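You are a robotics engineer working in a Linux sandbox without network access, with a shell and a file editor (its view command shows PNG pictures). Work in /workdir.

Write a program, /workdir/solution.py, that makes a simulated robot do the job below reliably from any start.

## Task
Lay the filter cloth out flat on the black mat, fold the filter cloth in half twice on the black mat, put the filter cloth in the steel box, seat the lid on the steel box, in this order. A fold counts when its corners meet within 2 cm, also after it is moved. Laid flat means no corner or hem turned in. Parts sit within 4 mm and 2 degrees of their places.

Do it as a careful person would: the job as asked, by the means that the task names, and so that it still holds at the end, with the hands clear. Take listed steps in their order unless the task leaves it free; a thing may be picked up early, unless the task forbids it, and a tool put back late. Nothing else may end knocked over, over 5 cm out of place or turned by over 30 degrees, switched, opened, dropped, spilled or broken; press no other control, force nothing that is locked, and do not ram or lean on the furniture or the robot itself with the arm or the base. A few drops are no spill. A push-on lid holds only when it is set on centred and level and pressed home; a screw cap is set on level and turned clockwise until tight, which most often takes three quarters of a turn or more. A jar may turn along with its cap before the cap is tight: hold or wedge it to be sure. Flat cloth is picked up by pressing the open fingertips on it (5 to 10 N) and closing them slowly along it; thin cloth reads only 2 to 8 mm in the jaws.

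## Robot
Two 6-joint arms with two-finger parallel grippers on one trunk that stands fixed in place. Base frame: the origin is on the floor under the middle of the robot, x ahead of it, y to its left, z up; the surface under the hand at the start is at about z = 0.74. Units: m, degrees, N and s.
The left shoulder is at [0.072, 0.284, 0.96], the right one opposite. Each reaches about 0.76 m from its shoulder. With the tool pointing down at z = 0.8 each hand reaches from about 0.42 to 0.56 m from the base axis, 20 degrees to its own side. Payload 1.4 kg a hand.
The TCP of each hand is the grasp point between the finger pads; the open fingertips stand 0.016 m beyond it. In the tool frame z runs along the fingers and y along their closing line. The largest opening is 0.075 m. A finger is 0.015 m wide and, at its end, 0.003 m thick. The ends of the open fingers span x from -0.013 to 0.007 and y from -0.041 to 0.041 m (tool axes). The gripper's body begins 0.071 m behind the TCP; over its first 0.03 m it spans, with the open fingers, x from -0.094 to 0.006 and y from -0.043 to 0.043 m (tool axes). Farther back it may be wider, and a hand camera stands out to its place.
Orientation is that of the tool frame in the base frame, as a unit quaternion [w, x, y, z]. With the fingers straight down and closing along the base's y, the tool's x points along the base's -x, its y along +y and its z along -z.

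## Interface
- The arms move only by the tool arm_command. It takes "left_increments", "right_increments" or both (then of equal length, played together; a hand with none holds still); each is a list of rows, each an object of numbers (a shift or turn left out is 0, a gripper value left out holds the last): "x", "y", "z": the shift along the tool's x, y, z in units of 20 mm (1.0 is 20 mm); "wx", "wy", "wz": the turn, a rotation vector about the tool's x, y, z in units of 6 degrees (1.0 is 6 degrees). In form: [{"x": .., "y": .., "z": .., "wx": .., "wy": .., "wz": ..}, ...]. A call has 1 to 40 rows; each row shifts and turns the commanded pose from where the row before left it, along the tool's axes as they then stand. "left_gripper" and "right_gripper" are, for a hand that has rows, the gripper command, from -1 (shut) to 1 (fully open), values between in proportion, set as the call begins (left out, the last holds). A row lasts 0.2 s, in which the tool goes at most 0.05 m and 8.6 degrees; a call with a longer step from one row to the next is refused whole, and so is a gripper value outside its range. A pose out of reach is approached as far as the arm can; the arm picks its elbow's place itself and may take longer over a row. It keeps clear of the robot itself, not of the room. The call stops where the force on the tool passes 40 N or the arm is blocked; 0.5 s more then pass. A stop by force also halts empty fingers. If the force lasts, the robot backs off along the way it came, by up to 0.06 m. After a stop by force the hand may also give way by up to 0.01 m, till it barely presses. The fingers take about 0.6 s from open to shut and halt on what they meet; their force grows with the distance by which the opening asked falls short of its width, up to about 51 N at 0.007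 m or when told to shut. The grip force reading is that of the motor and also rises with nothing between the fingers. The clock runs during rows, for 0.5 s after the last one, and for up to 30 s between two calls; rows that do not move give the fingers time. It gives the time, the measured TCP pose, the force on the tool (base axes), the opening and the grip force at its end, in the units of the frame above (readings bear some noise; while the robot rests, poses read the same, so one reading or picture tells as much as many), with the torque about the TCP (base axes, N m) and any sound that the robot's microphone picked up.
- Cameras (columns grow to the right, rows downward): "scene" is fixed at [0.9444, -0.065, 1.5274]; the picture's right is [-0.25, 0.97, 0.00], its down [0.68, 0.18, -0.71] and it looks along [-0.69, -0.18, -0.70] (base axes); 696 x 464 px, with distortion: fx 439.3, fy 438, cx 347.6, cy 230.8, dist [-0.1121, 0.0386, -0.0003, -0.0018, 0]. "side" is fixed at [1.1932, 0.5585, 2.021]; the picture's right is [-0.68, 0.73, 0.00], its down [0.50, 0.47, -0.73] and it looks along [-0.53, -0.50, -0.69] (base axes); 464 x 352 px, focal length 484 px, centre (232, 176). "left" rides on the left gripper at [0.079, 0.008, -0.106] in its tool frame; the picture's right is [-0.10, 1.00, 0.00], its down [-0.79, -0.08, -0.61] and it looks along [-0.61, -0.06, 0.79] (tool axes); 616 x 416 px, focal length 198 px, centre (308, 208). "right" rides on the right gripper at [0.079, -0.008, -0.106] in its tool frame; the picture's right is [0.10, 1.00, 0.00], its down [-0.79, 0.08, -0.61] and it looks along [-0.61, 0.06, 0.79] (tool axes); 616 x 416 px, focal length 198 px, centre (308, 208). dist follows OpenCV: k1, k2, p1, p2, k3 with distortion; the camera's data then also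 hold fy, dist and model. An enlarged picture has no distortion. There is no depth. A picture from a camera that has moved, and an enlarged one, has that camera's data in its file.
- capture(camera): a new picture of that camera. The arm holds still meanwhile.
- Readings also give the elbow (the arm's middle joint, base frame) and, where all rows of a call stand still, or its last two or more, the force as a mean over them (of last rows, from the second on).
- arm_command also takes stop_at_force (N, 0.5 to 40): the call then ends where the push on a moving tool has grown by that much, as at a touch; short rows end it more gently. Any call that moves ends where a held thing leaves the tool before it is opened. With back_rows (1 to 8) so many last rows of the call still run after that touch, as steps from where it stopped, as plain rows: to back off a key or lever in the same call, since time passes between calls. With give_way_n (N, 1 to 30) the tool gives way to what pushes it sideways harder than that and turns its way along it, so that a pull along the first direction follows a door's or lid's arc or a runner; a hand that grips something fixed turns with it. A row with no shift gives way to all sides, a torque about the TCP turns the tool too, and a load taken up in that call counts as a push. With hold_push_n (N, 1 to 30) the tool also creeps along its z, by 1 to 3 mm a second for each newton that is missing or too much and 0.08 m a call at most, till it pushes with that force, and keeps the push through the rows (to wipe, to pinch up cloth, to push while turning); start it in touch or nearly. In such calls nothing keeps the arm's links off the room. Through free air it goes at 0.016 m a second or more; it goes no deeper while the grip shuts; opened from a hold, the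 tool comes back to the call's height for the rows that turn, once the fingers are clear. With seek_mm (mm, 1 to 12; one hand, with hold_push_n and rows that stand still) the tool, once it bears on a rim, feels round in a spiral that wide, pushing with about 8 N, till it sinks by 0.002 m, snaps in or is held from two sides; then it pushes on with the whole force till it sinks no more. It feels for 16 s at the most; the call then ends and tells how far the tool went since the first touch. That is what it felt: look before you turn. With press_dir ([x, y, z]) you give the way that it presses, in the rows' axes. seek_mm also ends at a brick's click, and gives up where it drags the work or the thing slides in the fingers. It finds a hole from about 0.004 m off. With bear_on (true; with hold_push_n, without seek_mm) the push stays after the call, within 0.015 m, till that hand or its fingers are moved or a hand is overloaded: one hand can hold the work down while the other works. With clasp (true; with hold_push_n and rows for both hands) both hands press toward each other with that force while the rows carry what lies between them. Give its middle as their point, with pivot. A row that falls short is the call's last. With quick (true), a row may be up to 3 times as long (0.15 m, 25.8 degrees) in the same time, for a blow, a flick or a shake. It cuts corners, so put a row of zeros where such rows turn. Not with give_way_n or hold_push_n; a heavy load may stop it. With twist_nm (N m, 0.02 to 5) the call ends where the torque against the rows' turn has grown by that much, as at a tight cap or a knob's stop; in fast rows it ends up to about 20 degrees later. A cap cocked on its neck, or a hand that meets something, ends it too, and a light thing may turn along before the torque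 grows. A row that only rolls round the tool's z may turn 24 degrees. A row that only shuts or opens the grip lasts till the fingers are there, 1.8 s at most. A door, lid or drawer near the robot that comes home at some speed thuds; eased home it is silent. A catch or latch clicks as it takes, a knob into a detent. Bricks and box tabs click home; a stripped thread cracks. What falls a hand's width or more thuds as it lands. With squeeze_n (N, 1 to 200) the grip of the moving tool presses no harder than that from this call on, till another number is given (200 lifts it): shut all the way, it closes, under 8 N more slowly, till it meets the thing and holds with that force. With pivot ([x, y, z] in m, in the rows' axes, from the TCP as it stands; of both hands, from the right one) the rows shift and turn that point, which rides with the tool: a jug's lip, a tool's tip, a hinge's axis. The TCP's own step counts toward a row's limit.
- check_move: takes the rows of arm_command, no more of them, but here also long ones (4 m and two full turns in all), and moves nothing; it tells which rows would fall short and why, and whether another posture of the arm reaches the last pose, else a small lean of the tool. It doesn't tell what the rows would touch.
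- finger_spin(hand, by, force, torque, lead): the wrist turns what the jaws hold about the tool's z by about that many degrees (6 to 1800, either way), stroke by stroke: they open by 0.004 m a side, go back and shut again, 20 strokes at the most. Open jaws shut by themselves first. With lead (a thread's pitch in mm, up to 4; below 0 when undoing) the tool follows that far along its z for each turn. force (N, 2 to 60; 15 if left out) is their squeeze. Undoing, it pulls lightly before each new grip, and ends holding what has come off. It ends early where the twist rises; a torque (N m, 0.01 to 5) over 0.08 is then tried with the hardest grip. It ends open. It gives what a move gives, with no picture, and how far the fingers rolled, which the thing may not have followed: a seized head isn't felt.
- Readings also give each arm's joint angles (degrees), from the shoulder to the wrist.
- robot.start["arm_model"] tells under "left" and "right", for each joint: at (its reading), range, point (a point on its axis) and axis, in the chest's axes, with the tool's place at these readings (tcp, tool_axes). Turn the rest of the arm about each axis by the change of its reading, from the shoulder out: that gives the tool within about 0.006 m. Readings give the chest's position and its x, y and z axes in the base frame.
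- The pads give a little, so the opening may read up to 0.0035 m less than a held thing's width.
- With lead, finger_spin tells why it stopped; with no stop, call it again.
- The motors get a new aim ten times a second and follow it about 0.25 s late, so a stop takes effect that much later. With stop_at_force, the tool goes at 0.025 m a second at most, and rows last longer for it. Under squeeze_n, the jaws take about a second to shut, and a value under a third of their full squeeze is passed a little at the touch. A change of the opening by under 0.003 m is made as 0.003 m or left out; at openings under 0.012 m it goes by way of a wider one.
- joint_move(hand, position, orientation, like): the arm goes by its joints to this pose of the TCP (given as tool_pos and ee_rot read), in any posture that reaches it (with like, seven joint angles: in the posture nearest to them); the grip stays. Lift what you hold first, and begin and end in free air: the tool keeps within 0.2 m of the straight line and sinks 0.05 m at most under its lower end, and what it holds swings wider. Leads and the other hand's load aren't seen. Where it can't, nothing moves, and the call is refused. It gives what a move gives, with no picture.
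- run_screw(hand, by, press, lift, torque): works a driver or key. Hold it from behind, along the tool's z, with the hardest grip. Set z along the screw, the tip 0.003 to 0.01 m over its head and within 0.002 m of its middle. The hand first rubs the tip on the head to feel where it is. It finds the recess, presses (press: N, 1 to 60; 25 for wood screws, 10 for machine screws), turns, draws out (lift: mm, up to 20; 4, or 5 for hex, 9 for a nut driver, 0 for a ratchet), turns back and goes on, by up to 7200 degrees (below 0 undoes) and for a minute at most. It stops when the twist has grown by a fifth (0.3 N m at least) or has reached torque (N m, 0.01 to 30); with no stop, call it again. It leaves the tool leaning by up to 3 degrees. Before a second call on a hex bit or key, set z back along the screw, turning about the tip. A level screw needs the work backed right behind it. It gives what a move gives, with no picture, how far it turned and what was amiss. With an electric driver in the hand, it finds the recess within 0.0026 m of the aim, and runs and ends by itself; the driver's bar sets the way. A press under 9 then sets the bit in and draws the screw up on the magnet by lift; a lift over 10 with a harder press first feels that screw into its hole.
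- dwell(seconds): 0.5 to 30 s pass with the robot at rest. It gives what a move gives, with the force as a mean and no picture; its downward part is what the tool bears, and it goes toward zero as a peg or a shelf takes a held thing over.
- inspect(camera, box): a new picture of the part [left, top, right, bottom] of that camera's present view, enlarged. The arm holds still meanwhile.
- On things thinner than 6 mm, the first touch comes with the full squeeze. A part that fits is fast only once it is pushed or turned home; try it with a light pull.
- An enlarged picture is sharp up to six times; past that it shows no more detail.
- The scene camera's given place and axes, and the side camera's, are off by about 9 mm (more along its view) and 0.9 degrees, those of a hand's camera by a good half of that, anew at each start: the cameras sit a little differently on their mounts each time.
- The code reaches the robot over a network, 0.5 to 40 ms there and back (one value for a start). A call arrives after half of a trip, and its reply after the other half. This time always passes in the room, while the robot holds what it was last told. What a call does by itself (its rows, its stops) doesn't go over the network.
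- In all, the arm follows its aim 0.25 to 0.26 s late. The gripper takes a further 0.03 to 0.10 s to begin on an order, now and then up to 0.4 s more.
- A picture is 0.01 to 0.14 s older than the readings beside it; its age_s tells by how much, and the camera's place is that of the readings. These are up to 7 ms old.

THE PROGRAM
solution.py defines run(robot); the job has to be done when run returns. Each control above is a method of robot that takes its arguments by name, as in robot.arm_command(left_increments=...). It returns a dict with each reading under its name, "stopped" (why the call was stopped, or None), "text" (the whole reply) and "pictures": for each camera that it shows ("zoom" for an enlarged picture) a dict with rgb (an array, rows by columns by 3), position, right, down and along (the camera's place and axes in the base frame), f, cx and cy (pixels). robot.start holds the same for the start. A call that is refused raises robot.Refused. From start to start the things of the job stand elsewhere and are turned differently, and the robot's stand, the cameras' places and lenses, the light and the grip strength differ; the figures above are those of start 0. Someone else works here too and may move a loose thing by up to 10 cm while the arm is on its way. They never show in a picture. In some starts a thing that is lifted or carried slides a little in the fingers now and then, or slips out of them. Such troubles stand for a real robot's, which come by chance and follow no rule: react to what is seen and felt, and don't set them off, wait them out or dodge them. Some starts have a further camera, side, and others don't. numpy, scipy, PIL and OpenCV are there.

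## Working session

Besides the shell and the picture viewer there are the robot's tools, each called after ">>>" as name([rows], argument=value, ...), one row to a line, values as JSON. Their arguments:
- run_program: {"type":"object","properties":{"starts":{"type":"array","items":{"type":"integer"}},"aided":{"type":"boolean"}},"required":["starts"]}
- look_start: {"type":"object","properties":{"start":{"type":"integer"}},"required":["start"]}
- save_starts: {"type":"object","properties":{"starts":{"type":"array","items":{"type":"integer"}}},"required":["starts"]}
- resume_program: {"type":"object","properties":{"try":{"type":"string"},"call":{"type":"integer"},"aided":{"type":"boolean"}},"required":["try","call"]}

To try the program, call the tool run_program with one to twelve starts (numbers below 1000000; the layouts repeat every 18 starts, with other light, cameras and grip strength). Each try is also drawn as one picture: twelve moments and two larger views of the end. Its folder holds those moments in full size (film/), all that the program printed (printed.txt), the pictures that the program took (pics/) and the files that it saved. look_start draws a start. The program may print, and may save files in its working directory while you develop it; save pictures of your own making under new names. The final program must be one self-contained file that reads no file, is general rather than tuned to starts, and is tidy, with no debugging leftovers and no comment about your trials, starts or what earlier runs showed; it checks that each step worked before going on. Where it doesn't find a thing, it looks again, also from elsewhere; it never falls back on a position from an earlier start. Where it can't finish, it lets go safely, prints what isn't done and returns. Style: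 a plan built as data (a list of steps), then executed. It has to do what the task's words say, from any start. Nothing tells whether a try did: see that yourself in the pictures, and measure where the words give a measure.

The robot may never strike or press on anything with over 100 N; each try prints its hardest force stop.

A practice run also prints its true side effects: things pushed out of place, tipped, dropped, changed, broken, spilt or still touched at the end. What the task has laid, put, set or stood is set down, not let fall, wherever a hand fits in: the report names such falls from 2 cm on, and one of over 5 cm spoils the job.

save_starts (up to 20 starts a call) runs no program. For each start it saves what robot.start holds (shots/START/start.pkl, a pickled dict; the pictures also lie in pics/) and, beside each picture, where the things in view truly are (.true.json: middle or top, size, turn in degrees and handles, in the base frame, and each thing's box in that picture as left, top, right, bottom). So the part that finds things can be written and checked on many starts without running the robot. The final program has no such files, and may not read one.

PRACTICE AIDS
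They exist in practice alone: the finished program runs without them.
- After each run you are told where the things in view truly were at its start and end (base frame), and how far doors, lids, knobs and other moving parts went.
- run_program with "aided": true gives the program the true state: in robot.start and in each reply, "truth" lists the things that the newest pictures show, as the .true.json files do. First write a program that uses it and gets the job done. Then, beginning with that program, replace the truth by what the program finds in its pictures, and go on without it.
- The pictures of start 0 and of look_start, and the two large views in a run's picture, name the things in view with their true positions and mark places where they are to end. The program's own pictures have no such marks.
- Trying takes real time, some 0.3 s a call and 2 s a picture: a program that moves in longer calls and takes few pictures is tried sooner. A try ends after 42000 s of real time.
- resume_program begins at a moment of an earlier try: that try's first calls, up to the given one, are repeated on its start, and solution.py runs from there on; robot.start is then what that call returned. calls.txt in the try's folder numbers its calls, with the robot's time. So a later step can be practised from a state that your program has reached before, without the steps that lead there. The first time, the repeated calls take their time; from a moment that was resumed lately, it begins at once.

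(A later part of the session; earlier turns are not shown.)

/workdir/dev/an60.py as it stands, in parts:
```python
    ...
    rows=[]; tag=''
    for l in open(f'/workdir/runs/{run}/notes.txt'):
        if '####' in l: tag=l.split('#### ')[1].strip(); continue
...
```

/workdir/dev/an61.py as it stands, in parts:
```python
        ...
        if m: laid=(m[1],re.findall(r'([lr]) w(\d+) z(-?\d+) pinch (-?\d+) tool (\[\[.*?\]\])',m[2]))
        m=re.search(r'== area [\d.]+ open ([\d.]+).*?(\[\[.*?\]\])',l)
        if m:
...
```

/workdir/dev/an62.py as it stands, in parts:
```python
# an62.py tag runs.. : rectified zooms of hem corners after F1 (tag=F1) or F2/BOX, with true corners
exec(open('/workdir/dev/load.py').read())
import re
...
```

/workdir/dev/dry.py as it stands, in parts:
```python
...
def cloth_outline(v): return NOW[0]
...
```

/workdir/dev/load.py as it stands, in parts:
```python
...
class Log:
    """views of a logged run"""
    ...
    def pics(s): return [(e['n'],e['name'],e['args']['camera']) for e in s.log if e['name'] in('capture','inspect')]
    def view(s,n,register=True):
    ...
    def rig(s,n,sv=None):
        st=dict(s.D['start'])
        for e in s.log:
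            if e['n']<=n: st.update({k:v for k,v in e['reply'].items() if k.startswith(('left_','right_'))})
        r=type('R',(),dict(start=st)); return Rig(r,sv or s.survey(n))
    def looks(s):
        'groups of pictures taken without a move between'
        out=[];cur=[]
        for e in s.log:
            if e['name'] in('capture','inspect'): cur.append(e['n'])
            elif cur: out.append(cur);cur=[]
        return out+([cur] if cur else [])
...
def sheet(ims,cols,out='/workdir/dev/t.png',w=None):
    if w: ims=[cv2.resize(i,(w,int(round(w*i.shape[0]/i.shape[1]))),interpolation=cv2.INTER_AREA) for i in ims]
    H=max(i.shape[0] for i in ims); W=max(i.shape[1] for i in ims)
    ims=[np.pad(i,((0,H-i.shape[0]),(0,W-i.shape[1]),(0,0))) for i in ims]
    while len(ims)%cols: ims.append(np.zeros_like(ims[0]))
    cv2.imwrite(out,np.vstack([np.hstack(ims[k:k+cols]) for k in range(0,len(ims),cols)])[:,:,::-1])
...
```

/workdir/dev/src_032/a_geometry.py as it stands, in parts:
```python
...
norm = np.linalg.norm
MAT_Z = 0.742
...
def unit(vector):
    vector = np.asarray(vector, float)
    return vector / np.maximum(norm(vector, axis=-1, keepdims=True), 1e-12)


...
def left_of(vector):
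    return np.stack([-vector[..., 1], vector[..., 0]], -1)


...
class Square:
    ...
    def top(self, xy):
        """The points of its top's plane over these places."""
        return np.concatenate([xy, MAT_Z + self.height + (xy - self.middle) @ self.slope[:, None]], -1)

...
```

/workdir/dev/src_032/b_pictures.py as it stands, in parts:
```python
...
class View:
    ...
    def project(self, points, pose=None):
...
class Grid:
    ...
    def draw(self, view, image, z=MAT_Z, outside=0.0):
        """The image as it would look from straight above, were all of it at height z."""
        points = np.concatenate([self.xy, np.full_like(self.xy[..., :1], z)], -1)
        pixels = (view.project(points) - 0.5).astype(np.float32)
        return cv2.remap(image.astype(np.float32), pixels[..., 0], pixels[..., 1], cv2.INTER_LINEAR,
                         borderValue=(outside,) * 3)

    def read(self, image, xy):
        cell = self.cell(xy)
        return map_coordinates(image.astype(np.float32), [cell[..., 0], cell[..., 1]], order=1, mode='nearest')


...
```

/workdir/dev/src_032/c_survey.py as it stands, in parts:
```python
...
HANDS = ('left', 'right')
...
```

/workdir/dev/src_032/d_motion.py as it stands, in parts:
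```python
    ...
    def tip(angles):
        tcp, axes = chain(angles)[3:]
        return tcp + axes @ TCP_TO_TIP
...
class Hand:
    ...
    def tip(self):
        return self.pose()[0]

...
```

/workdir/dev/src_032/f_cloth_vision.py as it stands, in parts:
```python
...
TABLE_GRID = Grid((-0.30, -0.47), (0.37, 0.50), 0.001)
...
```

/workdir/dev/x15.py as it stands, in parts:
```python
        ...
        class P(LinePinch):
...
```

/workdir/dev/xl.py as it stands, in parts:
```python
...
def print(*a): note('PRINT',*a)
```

View /workdir/dev/t.png

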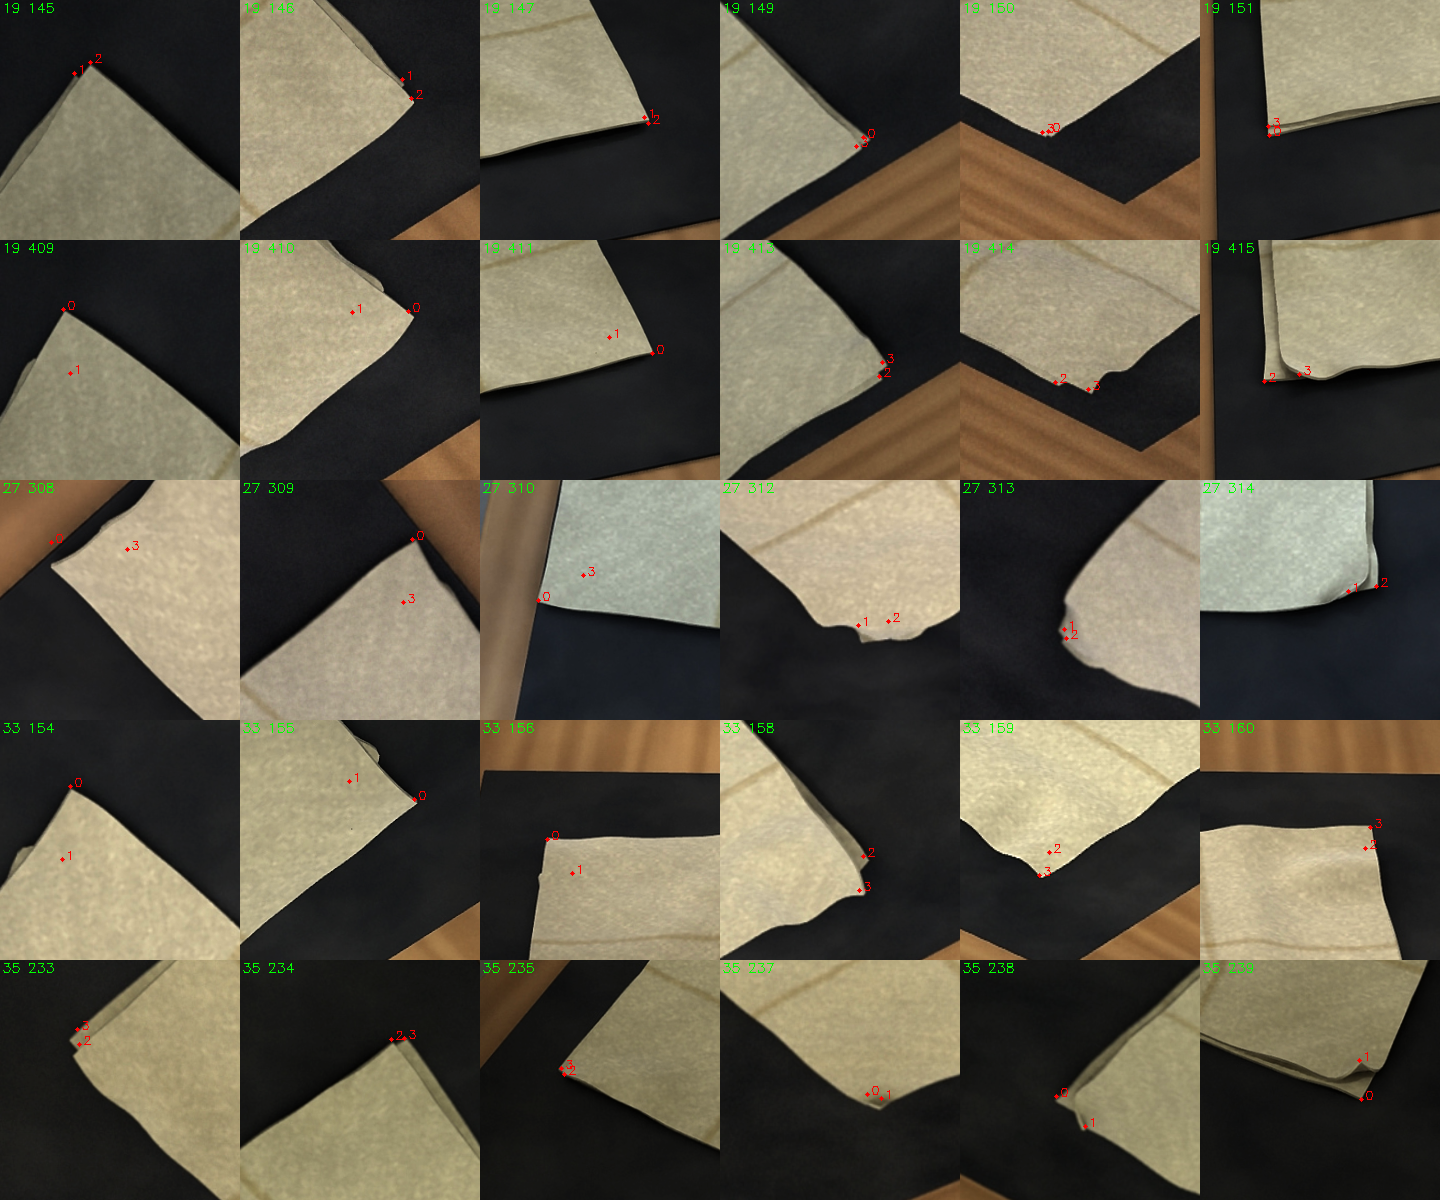

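```bash
cd /workdir; cat > dev/an63.py <<'E'
# hover pictures of single-layer scoops on an open cloth, with what the scoop then did
exec(open('/workdir/dev/load.py').read())
import re
R=[]
for run in sys.argv[1:]:
    try: L=Log(run)
    except Exception: continue
    prev=None
    for l in open(f'runs/{run}/notes.txt'):
        m=re.search(r'== area [\d.]+ open ([\d.]+).*?(\[\[.*?\]\])',l)
        if m: prev=(float(m[1]),np.array(eval(m[2]))/1e3+[0,0,MAT_Z])
        m=re.search(r'\[(\d+) \d+s\]    held Scoop ([lr]) .*op34.*w(\d+) z.*tool (\[\[.*?\]\])',l)
        if m and prev[0]>.94:
            n=int(m[1]); cam={'l':'left','r':'right'}[m[2]]; k=max(a for a,nm,c in L.pics() if a<n and nm=='capture' and c==cam)
            v=L.view(k); C=prev[1]; tip=L.rig(k).hands[cam=='right'].tip; i=int(norm(C[:,:2]-tip[:2],axis=1).argmin())
            short=np.mean([norm((C[i]-C[j%4])[:2]) for j in(i+1,i-1)])*1e3
            c=v.project(C[i]+.012*unit(C.mean(0)-C[i])); s=v.focal[0]*.035/norm(C[i]-v.place)
            M=np.array([[80/s,0,80-c[0]*80/s],[0,80/s,80-c[1]*80/s]]); im=cv2.warpAffine(np.ascontiguousarray(v.rgb),M,(160,160),flags=cv2.INTER_CUBIC)
            q=tuple(int(x) for x in M@np.r_[v.project(C[i])-.5,1]); cv2.circle(im,q,2,(255,0,0),-1)
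            dep=eval(m[4])[0][2]
            cv2.putText(im,f"{'SW'[i%2]} z{(C[i,2]-MAT_Z)*1e3:.0f} s{short:.0f}",(2,12),0,.45,(0,255,0)); cv2.putText(im,f'>d{dep} w{m[3]} {run[9:]}',(2,155),0,.45,(0,255,255)); R.append((i%2,dep,im))
R.sort(key=lambda r:r[:2]); print(len(R)); sheet([r[2] for r in R],10)
E
python3 dev/an63.py $(ls runs|grep ^033)
```

```text
47
```

View /workdir/dev/t.png

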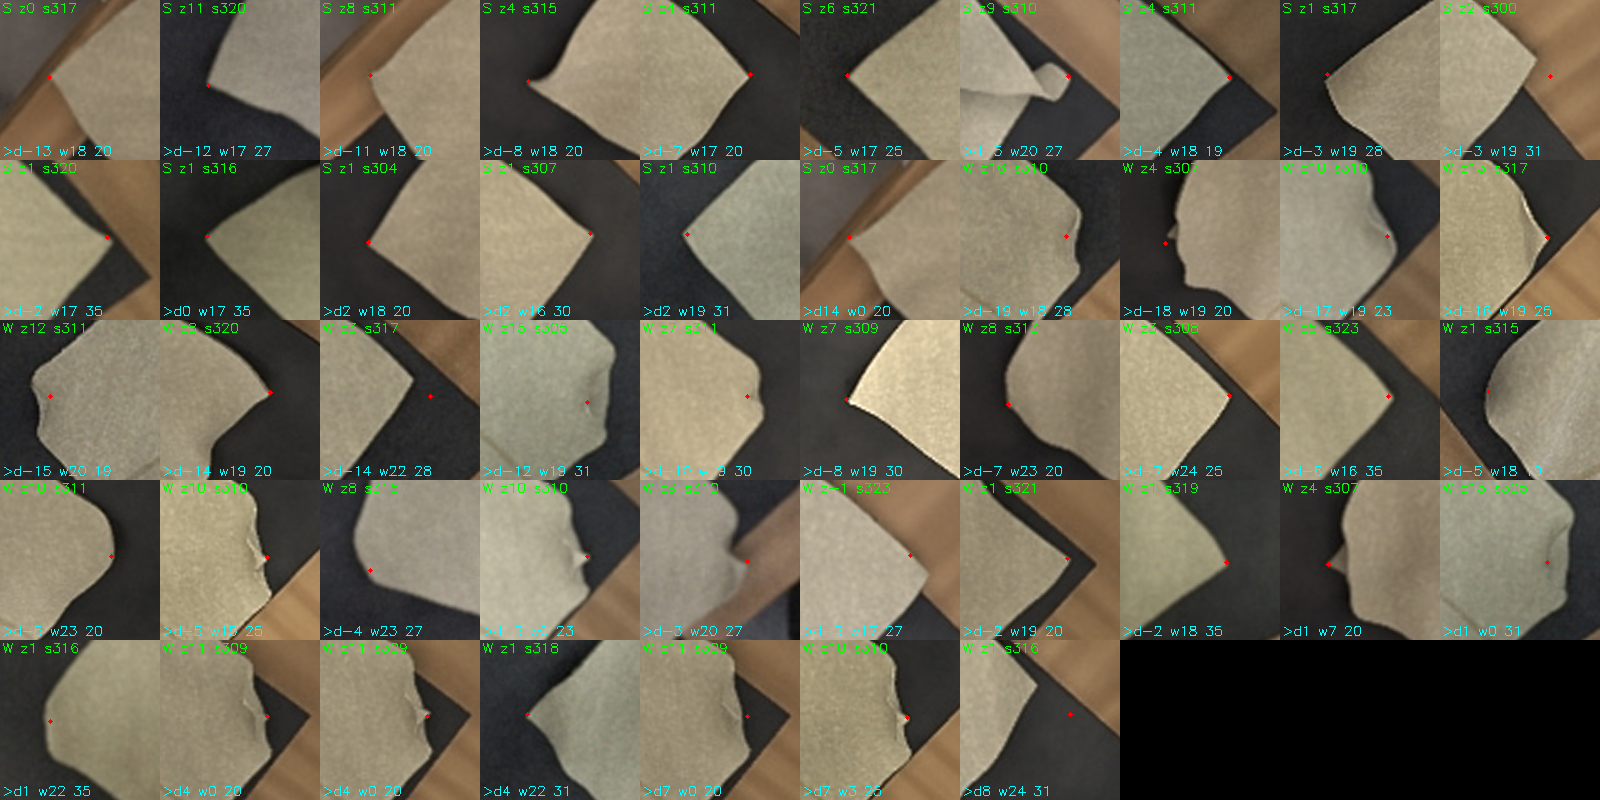

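```bash
cd /workdir; cat > dev/an64.py <<'E'
# single-layer scoops on an open cloth: where the fingers stood relative to the true tip
exec(open('/workdir/dev/load.py').read())
R=[]
for run in sys.argv[1:]:
    try: D=pickle.load(open(f'runs/{run}/log.pkl','rb'))
    except Exception: continue
    X=D.get('extra'); X=X if isinstance(X,list) else (X or {}).get('extra') or D.get('rec')
    if X is None: print(D.keys(), type(D.get('extra')), list(D['extra'].keys())); break
    for r in X:
        if r['layers']!=1 or r['kind']!='Scoop' or 'held' not in r or 'C' not in r['down']: continue
        C=r['down']['C']; t,A=r['down']['pose']; i=int(norm(C-t,axis=1).argmin()); d=C[i,:2]-t[:2]
        if norm(d)>.035: continue
        Dm=np.sort([norm(C[a]-C[b]) for a in range(4) for b in range(a)])
        h,B=r['held']['pose']; T=(r['held']['C'][i]-h)@B
        R.append((i%2,int(Dm[0]>.28),(C[i,2]-MAT_Z)*1e3,(r['opening']/2-d@r['inward'])*1e3,(C[i,:2]-r['xy'])@r['inward']*1e3,d@left_of(r['inward'])*1e3,np.degrees(r['swing']),np.degrees(r['tilt']),r['step']*1e3,(r['shut']['pose'][0]-t)[:2]@r['inward']*1e3,T[2]*1e3,r['held']['w']*1e4,run,r['down']['n']))
for r in sorted(R,key=lambda r:(r[0],round(r[4]/8),r[3])):
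    if r[0]: print('W%d open%d z%3.0f inner-tip%3.0f tip-aim%3.0f lat%3.0f sw%3.0f tilt%3.0f step%.1f moved%3.0f -> depth%4.0f w%2.0f %s %d'%r)
E
python3 dev/an64.py $(ls runs|grep ^033)
```

```text
dict_keys(['log', 'states', 'start', 'extra']) <class 'dict'> ['mat', 'more']
```

```bash
cd /workdir; sed -i "s/(X or {}).get('extra') or D.get('rec')/(X or {}).get('more')/" dev/an64.py; python3 dev/an64.py $(ls runs|grep -E '^03[23]')
```

```text
W1 open1 z  1 inner-tip 41 tip-aim-12 lat 23 sw-15 tilt 30 step1.8 moved  8 -> depth -18 w19 033_start20 270
W1 open1 z  1 inner-tip 41 tip-aim-13 lat  8 sw  0 tilt 16 step1.3 moved 15 -> depth   8 w24 033_start31 137
W1 open0 z  1 inner-tip 27 tip-aim -5 lat -1 sw  0 tilt  0 step1.3 moved 13 -> depth  -3 w23 033_start32 117
W1 open1 z  4 inner-tip 31 tip-aim -5 lat  2 sw  0 tilt 16 step1.3 moved 11 -> depth -14 w22 033_start28 219
W1 open0 z 10 inner-tip 35 tip-aim -6 lat  2 sw-15 tilt 40 step1.3 moved 11 -> depth  -7 w22 033_start19 54
W1 open0 z  1 inner-tip 19 tip-aim  4 lat 11 sw  0 tilt  0 step1.3 moved 13 -> depth -10 w18 033_start33 85
W1 open1 z  1 inner-tip 20 tip-aim  2 lat -1 sw  0 tilt  0 step1.3 moved 16 -> depth  -2 w18 033_start35 115
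W1 open1 z  1 inner-tip 22 tip-aim  1 lat -1 sw  0 tilt  0 step1.3 moved 16 -> depth  -2 w19 033_start20 186
W1 open1 z  1 inner-tip 22 tip-aim  4 lat  7 sw  0 tilt 30 step1.3 moved 14 -> depth  -5 w18 033_start19 347
W1 open0 z  1 inner-tip 26 tip-aim  0 lat  3 sw-15 tilt 16 step1.3 moved 18 -> depth   4 w19 033_start28 54
W1 open1 z  5 inner-tip 26 tip-aim  2 lat -7 sw  0 tilt 18 step1.3 moved 18 -> depth  -6 w16 033_start35 163
W1 open0 z  5 inner-tip 26 tip-aim  1 lat  7 sw  0 tilt 38 step1.3 moved 15 -> depth -14 w18 033_start35 87
W1 open1 z  4 inner-tip 27 tip-aim  1 lat -6 sw  0 tilt 16 step1.3 moved 18 -> depth  -7 w24 033_start25 82
W1 open0 z  5 inner-tip 27 tip-aim  1 lat -2 sw  0 tilt  0 step1.3 moved 16 -> depth  -6 w23 033_start20 126
W1 open0 z  2 inner-tip 28 tip-aim -1 lat -3 sw  0 tilt  0 step1.3 moved 15 -> depth   1 w19 033_start33 54
W1 open0 z  3 inner-tip 28 tip-aim  0 lat -3 sw  0 tilt 32 step1.3 moved 16 -> depth  -7 w20 033_start32 88
W1 open0 z  1 inner-tip 28 tip-aim -1 lat -3 sw  0 tilt 20 step1.3 moved 16 -> depth   1 w19 033_start30 100
W1 open1 z 12 inner-tip 29 tip-aim  2 lat -6 sw  0 tilt 34 step1.3 moved 11 -> depth -14 w19 033_start20 154
W1 open0 z  4 inner-tip 30 tip-aim  0 lat -1 sw 15 tilt 24 step1.3 moved 14 -> depth  -5 w23 033_start23 98
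W1 open1 z  1 inner-tip 30 tip-aim -1 lat  3 sw  0 tilt 24 step1.3 moved 14 -> depth   4 w22 033_start31 169
W1 open1 z  1 inner-tip 30 tip-aim  2 lat -2 sw  0 tilt 24 step1.3 moved 13 -> depth   9 w24 033_start31 110
W1 open1 z  7 inner-tip 30 tip-aim  0 lat  2 sw-15 tilt 30 step1.3 moved 15 -> depth  -8 w19 033_start30 180
W1 open0 z  5 inner-tip 30 tip-aim -0 lat -1 sw-15 tilt 40 step1.3 moved 14 -> depth  -7 w23 033_start27 99
W1 open0 z  1 inner-tip 32 tip-aim -1 lat-10 sw  0 tilt 26 step1.3 moved 10 -> depth   5 w18 033_start28 190
W1 open1 z 12 inner-tip 12 tip-aim 12 lat -3 sw  0 tilt  0 step1.3 moved 19 -> depth -16 w19 033_start25 143
W1 open1 z  2 inner-tip 14 tip-aim 10 lat -7 sw  0 tilt  0 step1.3 moved 23 -> depth  -3 w20 033_start27 127
W1 open1 z  0 inner-tip 18 tip-aim  9 lat-10 sw  0 tilt 24 step1.3 moved 17 -> depth  -3 w17 033_start27 160
W1 open0 z  5 inner-tip 20 tip-aim  6 lat -1 sw  0 tilt  0 step1.3 moved 17 -> depth  -2 w19 033_start25 54
W1 open0 z 12 inner-tip 21 tip-aim  8 lat -0 sw  0 tilt  0 step1.3 moved 15 -> depth -14 w20 033_start19 315
W1 open0 z  7 inner-tip 23 tip-aim  4 lat-19 sw  0 tilt  0 step1.3 moved 15 -> depth  -2 w24 033_start31 82
W1 open1 z 10 inner-tip 24 tip-aim  6 lat -1 sw  0 tilt 40 step1.3 moved 11 -> depth  -5 w23 033_start20 297
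W1 open0 z 10 inner-tip 24 tip-aim  4 lat  3 sw  0 tilt  0 step1.3 moved 14 -> depth -17 w20 033_start32 269
W1 open1 z 12 inner-tip  2 tip-aim 20 lat  7 sw  0 tilt  0 step1.3 moved 20 -> depth -15 w20 033_start19 81
W1 open1 z  1 inner-tip  5 tip-aim 19 lat -4 sw  0 tilt  0 step1.3 moved 16 -> depth   7 w 3 033_start25 109
W1 open1 z  1 inner-tip  7 tip-aim 17 lat -2 sw  0 tilt  0 step0.9 moved 17 -> depth   7 w 0 033_start20 353
W1 open1 z  1 inner-tip  8 tip-aim 17 lat -5 sw  0 tilt  0 step1.8 moved 17 -> depth   4 w 0 033_start20 340
W1 open1 z  7 inner-tip  8 tip-aim 16 lat -1 sw  0 tilt  0 step1.3 moved 16 -> depth -10 w19 033_start30 127
W1 open1 z  2 inner-tip  9 tip-aim 16 lat -0 sw  0 tilt  0 step1.8 moved 15 -> depth  -5 w15 033_start25 122
W1 open1 z  2 inner-tip  9 tip-aim 16 lat -1 sw  0 tilt  0 step1.3 moved 18 -> depth  -3 w 0 033_start23 126
W1 open1 z 15 inner-tip 10 tip-aim 15 lat -2 sw  0 tilt  0 step1.8 moved 14 -> depth -17 w19 033_start23 139
W1 open1 z  0 inner-tip 11 tip-aim 17 lat 14 sw-15 tilt 48 step1.3 moved 11 -> depth   1 w 7 033_start20 253
W1 open1 z  1 inner-tip 14 tip-aim 13 lat -4 sw  0 tilt  0 step1.3 moved 16 -> depth   1 w22 033_start35 141
W1 open1 z  8 inner-tip 14 tip-aim 14 lat -4 sw-30 tilt 28 step1.3 moved 16 -> depth  -4 w23 033_start27 188
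W1 open1 z  9 inner-tip 16 tip-aim 13 lat -1 sw-15 tilt 26 step1.3 moved 15 -> depth  -7 w23 033_start20 227
W1 open0 z  0 inner-tip -2 tip-aim 26 lat 20 sw  0 tilt  0 step1.3 moved 17 -> depth  10 w31 033_start20 96
W1 open1 z 16 inner-tip  4 tip-aim 22 lat -4 sw  0 tilt  0 step1.3 moved 18 -> depth -19 w18 033_start28 246
W1 open1 z  1 inner-tip  4 tip-aim 20 lat -4 sw  0 tilt  0 step1.3 moved 15 -> depth   4 w 0 033_start20 325
W1 open1 z  8 inner-tip  6 tip-aim 21 lat -3 sw  0 tilt  0 step1.8 moved 12 -> depth -12 w19 033_start31 211
W1 open1 z  7 inner-tip-12 tip-aim 33 lat -2 sw  0 tilt  0 step1.3 moved 17 -> depth   1 w 0 033_start31 195
W1 open0 z  5 inner-tip -0 tip-aim 32 lat  8 sw 15 tilt 42 step1.3 moved 13 -> depth   6 w30 033_start20 74
```

```bash
cd /workdir; cat > dev/an65.py <<'E'
exec(open('/workdir/dev/load.py').read())
ims=[]
for a in sys.argv[1:]:
    run,ns=a.split(':'); L=Log('033_start'+run)
    for n in map(int,ns.split(',')):
        r=next(r for r in L.D['extra']['more'] if r['down']['n']==n and int(norm(r['down']['C']-r['down']['pose'][0],axis=1).argmin())%2)
        for st in('down','held'):
            k=r[st]['pic']; p=next(iter(L.by[k]['reply']['pictures'].values())); im=cv2.imdecode(np.frombuffer(p['rgb'],np.uint8),1)[:,:,::-1]
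            H,W=im.shape[:2]; im=np.ascontiguousarray(im[H//6:,W//4:3*W//4]); im=cv2.resize(im,(230,260),interpolation=cv2.INTER_AREA)
            cv2.putText(im,f"{run}:{n} {st} w{r['held']['w']*1e4:.0f}",(2,12),0,.5,(0,255,0)); ims.append(im)
sheet(ims,6)
E
python3 dev/an65.py 20:325,340,353 25:109,122 23:126,139 19:81 30:127 28:246 31:195,211
```

```text
(no output)
```

View /workdir/dev/t.png

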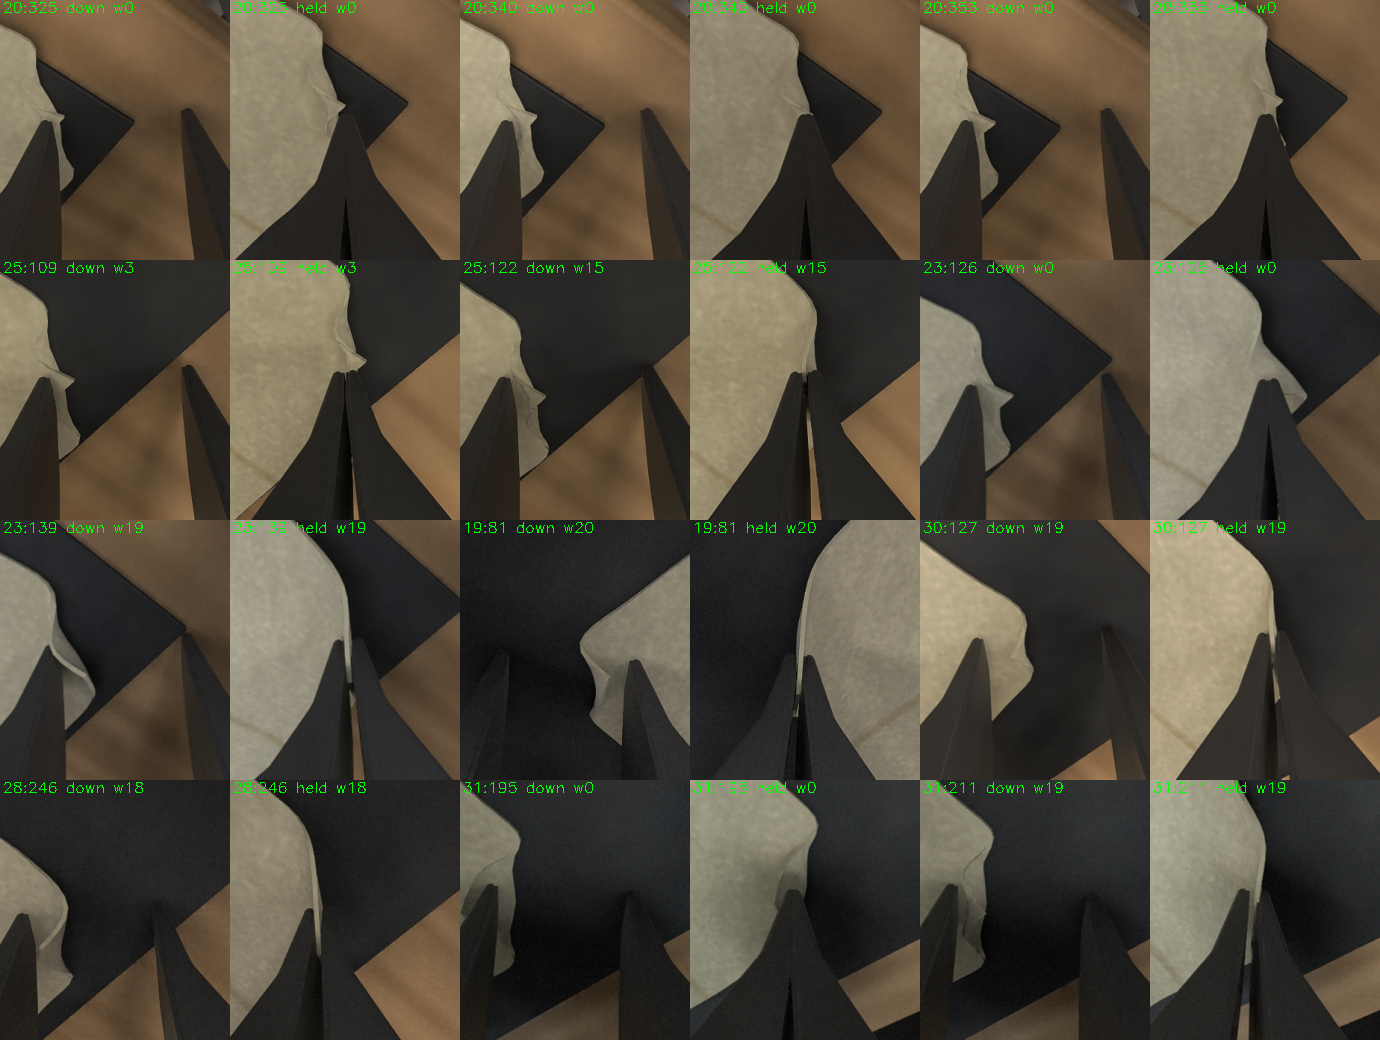

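```bash
cd /workdir; cat > dev/an66.py <<'E'
# history of the two weak tips (shortening, z, where) through the rounds of a run
import sys,re,numpy as np
for run in sys.argv[1:]:
    out=[]; tag=''; fl=''; ws=''
    for l in open(f'/workdir/runs/{run}/notes.txt'):
        if '####' in l: s=l.split('#### ')[1]; tag='M' if 'corners' in s else 'S' if 'spread' in s else 'F1' if s.startswith('fold') and 'again' not in s else 'x'; fl=''; ws=''
        m=re.search(r'taut [\d.]+ flips \[(.*?)\]',l)
        if m: fl=''.join('f' if 'True' in x else 'n' for x in m[1].split(','))
        m=re.search(r'== area [\d.]+ open ([\d.]+).*?(\[\[.*?\]\])',l)
        if m and tag in('S','M','F1'):
            C=np.array(eval(m[2]),float); o=float(m[1])
            if o<.9: out.append(f'{tag}{fl}={o*100:.0f}'); continue
            d=[f"{'N' if C[k,0]<C[:,0].mean() else 'F'}{'l' if C[k,1]>C[:,1].mean() else 'r'}{np.mean([np.linalg.norm((C[k]-C[j%4])[:2]) for j in(k+1,k-1)]):.0f}z{C[k,2]:.0f}" for k in(1,3)]
            out.append(f'{tag}{fl}={o*100:.0f}({d[0]} {d[1]})')
    print(run[3:],' '.join(out))
E
python3 dev/an66.py $(ls runs|grep -E '^03[03]|^029')
```

```text
_start1 
_start10 F1=49
_start12 F1=51
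_start13 F1=52
_start14 F1=51
_start15 F1=51
_start16 
_start2 F1=51
_start4 F1=92(Nr315z-24 Fl299z9)
_start5 F1=50
_start7 F1=51
_start9 F1=50
_start1 
_start10 
_start12 
_start13 
_start14 
_start17 
_start2 
_start4 
_start5 F1=51
_start7 
_start8 
_start9 F1=52
_start19 S=45 Sff=100(Nr311z12 Fl327z1) M=100(Nr319z10 Fl327z1) F1=51 S=34 Snn=50 Snn=51 Sff=99(Fr315z1 Nl320z1) Sff=99(Nr312z9 Fl321z11) F1=50
_start20 S=36 S=36 S=48 Snn=78 Sff=98(Fl320z8 Nr310z8) Sff=98(Nl321z1 Fr313z8) Snn=99(Nl315z1 Fr313z8) M=98(Nl318z1 Fr307z4) Sff=95(Fl311z10 Nr306z16) Sff=99(Nl309z11 Fr318z9) S=98(Nl308z12 Fr315z8)
_start22 S=47 Snn=50 Sff=100(Nr324z1 Fl327z5) Sff=99(Fr324z3 Nl311z8) Snn=100(Fr323z3 Nl321z4) Sff=100(Nr312z9 Fl322z1) Snn=99(Nr305z-1 Fl321z1) Sff=98(Fr304z11 Nl310z12) M=95(Fr286z7 Nl311z12) Sff=98(Nr298z16 Fl318z1) S=33 Sff=61
_start23 S=34 Snn=52 Sff=99(Nl310z10 Fr319z1) M=100(Nl319z7 Fr319z1)
_start25 S=33 Snn=97(Nr316z1 Fl308z3) Sff=100(Fr324z7 Nl310z10) M=100(Fr324z7 Nl317z13) M=100(Fr324z8 Nl320z8) F1=51
_start27 S=44 Snn=48 Sff=97(Nr310z9 Fl321z1) Snn=99(Nr306z1 Fl323z-1) Sff=99(Fr315z8 Nl310z8) M=97(Fr310z9 Nl313z8) F1=50
_start28 S=37 Sff=69 Sff=78 S=78 S=78 Snn=90(Fr319z1 Nl239z10) Sff=97(Nr310z8 Fl317z3) Sff=99(Fr318z1 Nl310z16) M=100(Fr319z1 Nl314z14) F1=48
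_start30 S=36 Snn=78 Sff=97(Nl311z7 Fr322z7) M=99(Nl317z10 Fr324z7) F1=95(Nl321z10 Fr309z7) Sff=99(Fl321z1 Nr322z5) F1=51
_start31 S=35 Snf=47 Sff=93(Fr320z1 Nl298z18) Sff=99(Nr305z16 Fl316z1) Sff=95(Fr318z1 Nl285z16) Sff=99(Nr305z15 Fl316z1) M=100(Nr321z4 Fl316z3) F1=50
_start32 S=34 Snn=64 Sfn=48 S=49 Sfn=50 S=33 Sff=63 Sff=99(Fr316z1 Nl324z1) F1=50
_start33 S=40 Sfn=61 Sff=98(Nr313z8 Fl308z7) F1=51
_start35 S=40 Snn=75 Sff=98(Nr319z1 Fl320z4) Snn=100(Nr316z1 Fl321z5) M=98(Nr307z1 Fl323z5) Sff=99(Fr314z9 Nl323z1) F1=51
```

```bash
cd /workdir; cat > dev/an67.py <<'E'
# per-view outlines of open cloths with the true tips -> dev/open_c.pkl
exec(open('/workdir/dev/load.py').read())
import re
R=[]
for run in sys.argv[1:]:
    try: L=Log(run)
    except Exception: continue
    for l in open(f'runs/{run}/notes.txt'):
        m=re.search(r'\[(\d+) \d+s\] == area [\d.]+ open ([\d.]+).*?(\[\[.*?\]\])',l)
        if m and float(m[2])>.94:
            n=int(m[1]); ns=next(g for g in L.looks() if n in g); ns=[k for k in ns if k<=n]
            caps=[k for k in ns if L.by[k]['name']=='capture' and L.by[k]['args']['camera'] in HANDS][:2]; z=[k for k in ns if L.by[k]['name']=='inspect']; z=z[len(z)//2:] if len(z)>1 else z
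            V=[L.view(k) for k in caps+z]
            R.append(dict(run=run,n=n,C=np.array(eval(m[3]))/1e3,open=float(m[2]),all=cloth_outline(V).points,views=[(v.camera,v.place,cloth_outline([v]).points,np.packbits(TABLE_GRID.draw(v,~v.hidden,MAT_Z)>.9)) for v in V]))
    print(run,len(R),flush=True)
pickle.dump(R,open('dev/open_c.pkl','wb'))
E
time python3 dev/an67.py $(ls runs|grep -E '^033|^029|^030') | tail -1; sed -n '/def stage(/,/^def /p' dev/harness.py | head -40
```

```text
033_start35 55
def stage(tag, scoops=None, margin=None):
    spy = SPY[0]; rig = spy.rig; n0 = spy.n
    if scoops:
        if margin: rig.fixed_views([s.hand.tip for s in scoops], margin)
        elif spy.truth: [spy.inspect(camera=s.hand.name,box=[238,140,378,234]) for s in scoops]
    T = next((t for e in spy.log[::-1][:(spy.n - n0 if scoops else 7)] for t in e['reply'].get('truth') or [] if t['name'] == 'filter cloth'), None)
    if T is None: return note('==', tag, *[f'w{s.hand.width * 1e4:.0f}' for s in scoops or []])
    C = to_mat(spy, T['own_corners'])
    if not scoops: return note('==', tag, 'open', T['lies_open'], 'top', T['top_z'], C - [0, 0, MAT_Z], 'D', np.sort([norm(C[i] - C[j]) for i in range(4) for j in range(i)]))
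    if margin:
        a, b = [s.hand.tip for s in scoops]; u = unit(np.r_[(a - b)[:2], 0]); F = np.array([np.cross(u, UP), u, UP]).T; m = (a + b) / 2
        L = (C - [m[0], m[1], MAT_Z]) @ F
        return note('  ', tag, 'tips z', np.array([a[2], b[2]]) - MAT_Z, 'span', norm(a - b), 'w', [round(s.hand.width * 1e4) for s in scoops], 'corners(fwd,left,z)', L[np.lexsort((L[:, 0], L[:, 1] < 0))], 'D', np.sort([norm(C[i] - C[j]) for i in range(4) for j in range(i)]))
    out = []
    for s in scoops:
        t, A = s.hand.pose(); k = np.argsort(norm(C - t, axis=1))[:s.layers]
        out += [f'{s.hand.name[0]} w{s.hand.width * 1e4:.0f} z{(t[2] - MAT_Z) * 1e3:.0f} pinch {(s.pinch - s.xy) @ s.inward * 1e3:.0f} tool', (C[k] - t) @ A]
    note('  ', tag, *out)
def run(robot):
real	1m9.370s
user	1m2.518s
sys	0m7.703s
```

```bash
cd /workdir; cat > dev/an68.py <<'E'
exec(open('/workdir/dev/load.py').read())
R=pickle.load(open('dev/open_c.pkl','rb')); ims=[]
cols={'left':(255,120,0),'right':(0,160,255),'scene':(0,255,0),'side':(255,0,255)}
for r in R:
    C=r['C']
    for k in(1,3):
        side=np.mean([norm((C[k]-C[j%4])[:2]) for j in(k+1,k-1)])*1e3
        inw=unit((C[k-2]-C[k])[:2]); P=lambda p:np.int32(np.round(np.stack([(p-C[k,:2])@left_of(inw),(p-C[k,:2])@inw],-1)*1500+[65,50]))
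        im=np.zeros((110,130,3),np.uint8)
        for cam,pl,pts,_ in r['views']:
            if len(pts): cv2.polylines(im,[P(pts)],True,cols[cam],1)
        cv2.circle(im,(65,50),2,(255,255,255),-1)
        cv2.putText(im,f"{'N' if C[k,0]<C[:,0].mean() else 'F'}{side:.0f} z{C[k,2]*1e3:.0f} {r['run'][9:]}:{r['n']}",(0,10),0,.36,(255,255,255)); ims.append((side,im))
ims.sort(key=lambda a:a[0]); sheet([i for s,i in ims],12)
E
python3 dev/an68.py
```

```text
(no output)
```

View /workdir/dev/t.png

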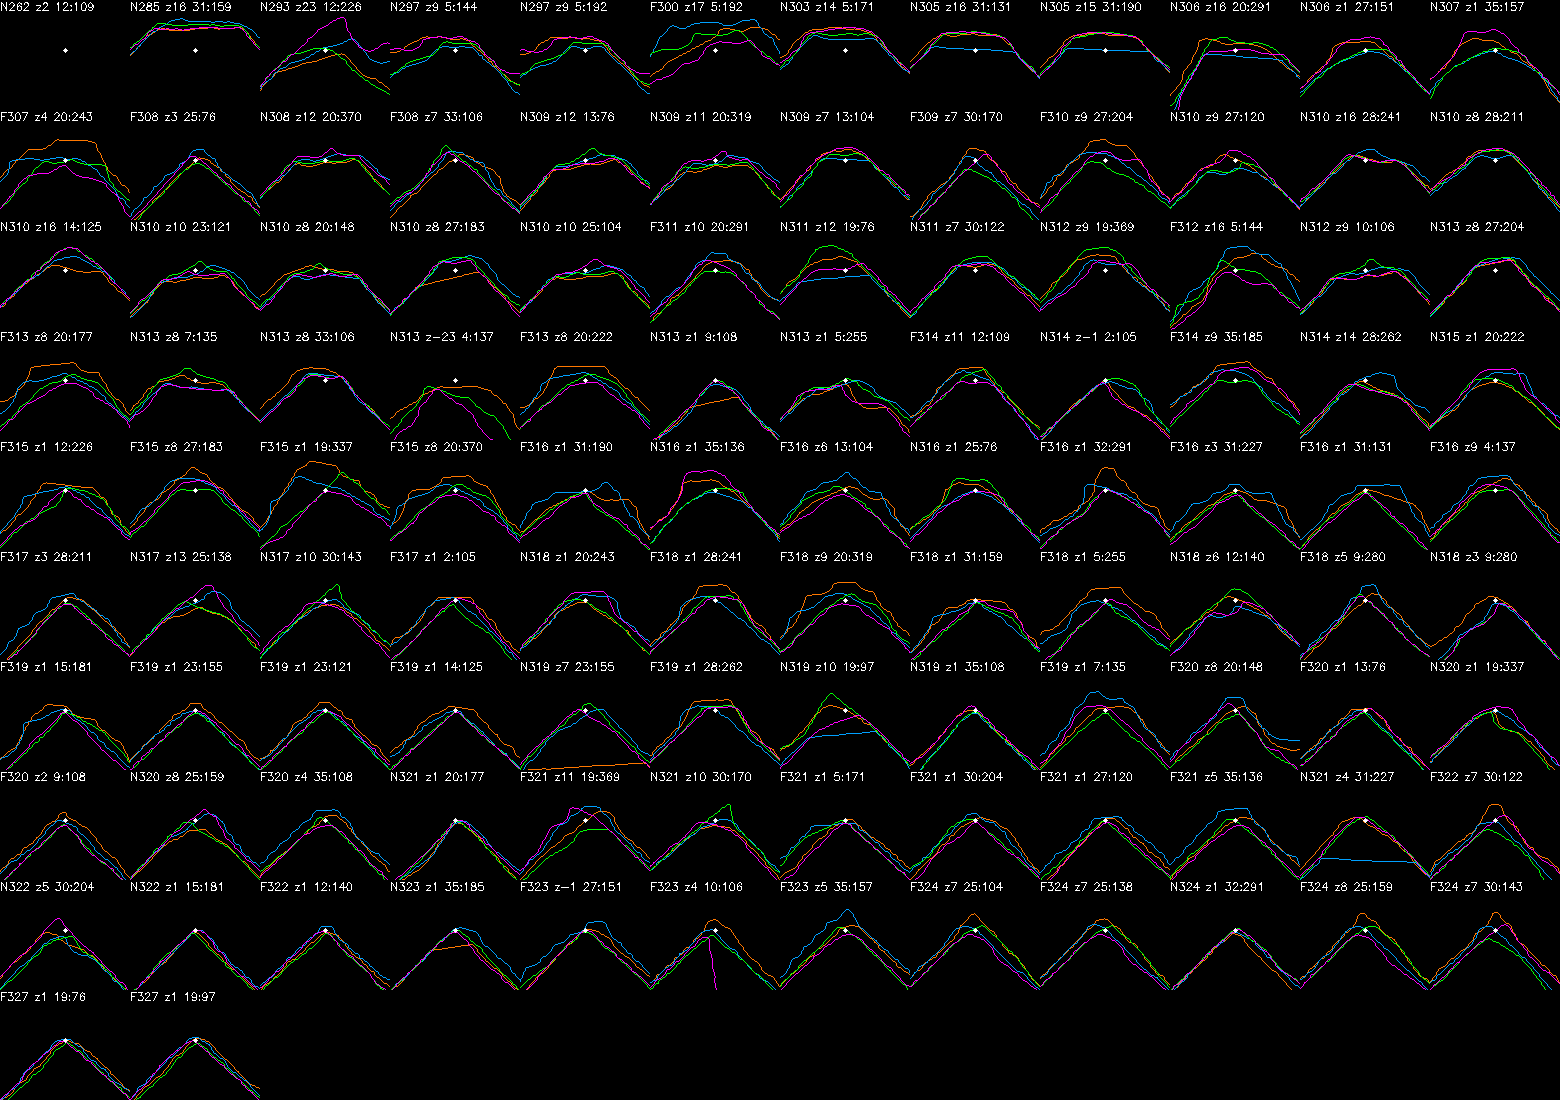

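```bash
cd /workdir; cat > dev/an69.py <<'E'
# F1 errors against the state before
import sys,re,numpy as np,glob
np.set_printoptions(linewidth=220)
R=[]
for f in sorted(sum((glob.glob(f'/workdir/runs/{p}*/notes.txt') for p in sys.argv[1:]),[])):
    prev=None; tag=''; info=[]
    for l in open(f):
        if '####' in l: tag=l.split('#### ')[1].strip(); info=[]
        m=re.search(r'   line ([lr]) (\[.*\])',l)
        if m: info=[i for i in info if i[0]!=m[1]]+[(m[1],eval(m[2])[1])]
        m=re.search(r'== area [\d.]+ open ([\d.]+).*?(\[\[.*?\]\])',l)
        if m:
            C=np.array(eval(m[2]),float); o=float(m[1])
            if prev and prev[0]>.96 and .47<o<.54 and 'again' not in tag and 'spread' not in tag:
                F=prev[1]; near=F[:,0]<F[:,0].mean(); side=np.sign(C[:,1].mean()-F[:,1].mean()) ; 
                hem=np.sign(C[:,1].mean()-F[:,1].mean())
                bottom=(F[:,1]-F[:,1].mean())*hem<0
                try: order=[int(np.flatnonzero((near==a)&(bottom==b))[0]) for a,b in((1,1),(1,0),(0,0),(0,1))]
                except IndexError: continue
                sd=[np.mean([np.linalg.norm((F[k]-F[j%4])[:2]) for j in(k+1,k-1)]) for k in order]
                a=(C[order[0]]-C[order[1]])*[1,hem,1]; b=(C[order[3]]-C[order[2]])*[1,hem,1]
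                if max(abs(a).max(),abs(b).max())<60: R.append((f.split('/')[3],hem,order[0]%2,sd,F[order,2],a,b,info))
            prev=(o,C)
for r in sorted(R,key=lambda r:r[1:3]): print(f'{r[0]:12} hem{r[1]:+.0f} nb{"SW"[r[2]]}',' '.join(f'{s:.0f}z{z:<2.0f}' if (i+r[2])%2 else '  .   ' for i,(s,z) in enumerate(zip(r[3],r[4]))),'bottom-top(ahead,out) near %3d %3d far %3d %3d'%(*r[5][:2],*r[6][:2]),r[7])
E
python3 dev/an69.py 02 03
```

```text
029_start12  hem-1 nbS   .    318z6    .    322z1  bottom-top(ahead,out) near -15  -6 far  -5   9 [('l', 1), ('r', 2)]
029_start5   hem-1 nbS   .    303z14   .    321z1  bottom-top(ahead,out) near -28  10 far -26  -2 [('l', 6), ('r', 0)]
029_start7   hem-1 nbS   .    313z8    .    319z1  bottom-top(ahead,out) near -19   3 far  -9   3 [('l', -1), ('r', 1)]
030_start9   hem-1 nbS   .    318z3    .    318z5  bottom-top(ahead,out) near  -9 -16 far  -5   8 [('l', 0), ('r', -1)]
033_start30  hem-1 nbS   .    322z5    .    321z1  bottom-top(ahead,out) near  -7  -3 far  -9   3 [('l', -1), ('r', 1)]
026_start10  hem-1 nbW 318z1    .    314z9    .    bottom-top(ahead,out) near  -1  -1 far   4   6 [('l', 0), ('r', -1)]
026_start12  hem-1 nbW 309z8    .    315z20   .    bottom-top(ahead,out) near   6  -7 far   2   3 [('l', -1), ('r', -1)]
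026_start5   hem-1 nbW 318z6    .    323z1    .    bottom-top(ahead,out) near  -2  -7 far   1   0 [('l', 0), ('r', -2)]
026_start7   hem-1 nbW 311z8    .    321z4    .    bottom-top(ahead,out) near  12 -17 far   0   4 [('l', -1), ('r', 1)]
029_start10  hem-1 nbW 312z9    .    323z4    .    bottom-top(ahead,out) near   3 -21 far  -3   3 [('l', 0), ('r', 1)]
029_start9   hem-1 nbW 313z1    .    320z2    .    bottom-top(ahead,out) near  -1  -5 far  -3   1 [('l', 1), ('r', 1)]
030_start5   hem-1 nbW 313z1    .    318z1    .    bottom-top(ahead,out) near   9  -6 far   4   2 [('l', 1), ('r', 1)]
033_start25  hem-1 nbW 320z8    .    324z8    .    bottom-top(ahead,out) near   7  -5 far   9 -12 [('l', -3), ('r', -1)]
033_start27  hem-1 nbW 313z8    .    310z9    .    bottom-top(ahead,out) near  16 -16 far  12  -7 [('l', 0), ('r', 1)]
033_start28  hem-1 nbW 314z14   .    319z1    .    bottom-top(ahead,out) near  -3   0 far   5   1 [('l', 3), ('r', 0)]
033_start35  hem-1 nbW 323z1    .    314z9    .    bottom-top(ahead,out) near  -3  -3 far   6  10 [('l', -1), ('r', 1)]
026_start1   hem+1 nbS   .    318z9    .    318z1  bottom-top(ahead,out) near  -8   1 far -26   4 [('r', 0), ('l', -1)]
026_start14  hem+1 nbS   .    322z1    .    321z1  bottom-top(ahead,out) near  -3  -2 far -10   3 [('r', 0), ('l', -1)]
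026_start15  hem+1 nbS   .    311z9    .    314z1  bottom-top(ahead,out) near -12   3 far -11  -4 [('r', 0), ('l', 1)]
026_start2   hem+1 nbS   .    322z1    .    318z1  bottom-top(ahead,out) near  -8 -13 far -14   4 [('r', 1), ('l', -1)]
029_start14  hem+1 nbS   .    310z16   .    319z1  bottom-top(ahead,out) near -19  11 far -19 -10 [('r', 0), ('l', 1)]
029_start15  hem+1 nbS   .    322z1    .    319z1  bottom-top(ahead,out) near  -7 -10 far  -4   2 [('r', 1), ('l', 0)]
029_start2   hem+1 nbS   .    314z-1   .    317z1  bottom-top(ahead,out) near  -8  -6 far  -4   0 [('r', -1), ('l', -1)]
033_start32  hem+1 nbS   .    324z1    .    316z1  bottom-top(ahead,out) near -10 -11 far  -5  -4 [('r', 0), ('l', 1)]
026_start13  hem+1 nbW 311z13   .    320z1    .    bottom-top(ahead,out) near   7 -16 far   0   6 [('r', 0), ('l', 0)]
026_start4   hem+1 nbW 323z1    .    325z10   .    bottom-top(ahead,out) near  -2  -9 far   0   4 [('r', -1), ('l', -1)]
029_start13  hem+1 nbW 309z7    .    316z6    .    bottom-top(ahead,out) near  13  27 far  15  10 [('r', -1), ('l', 2)]
033_start19  hem+1 nbW 319z10   .    327z1    .    bottom-top(ahead,out) near  -1  -7 far   0   3 [('r', 0), ('l', 1)]
033_start19  hem+1 nbW 312z9    .    321z11   .    bottom-top(ahead,out) near  14 -14 far  14  -7 [('r', 1), ('l', 1)]
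033_start31  hem+1 nbW 321z4    .    316z3    .    bottom-top(ahead,out) near  -5  -8 far   3   9 [('r', 0), ('l', 1)]
033_start33  hem+1 nbW 313z8    .    308z7    .    bottom-top(ahead,out) near  12 -20 far   0   4 [('r', 1), ('l', -1)]
```

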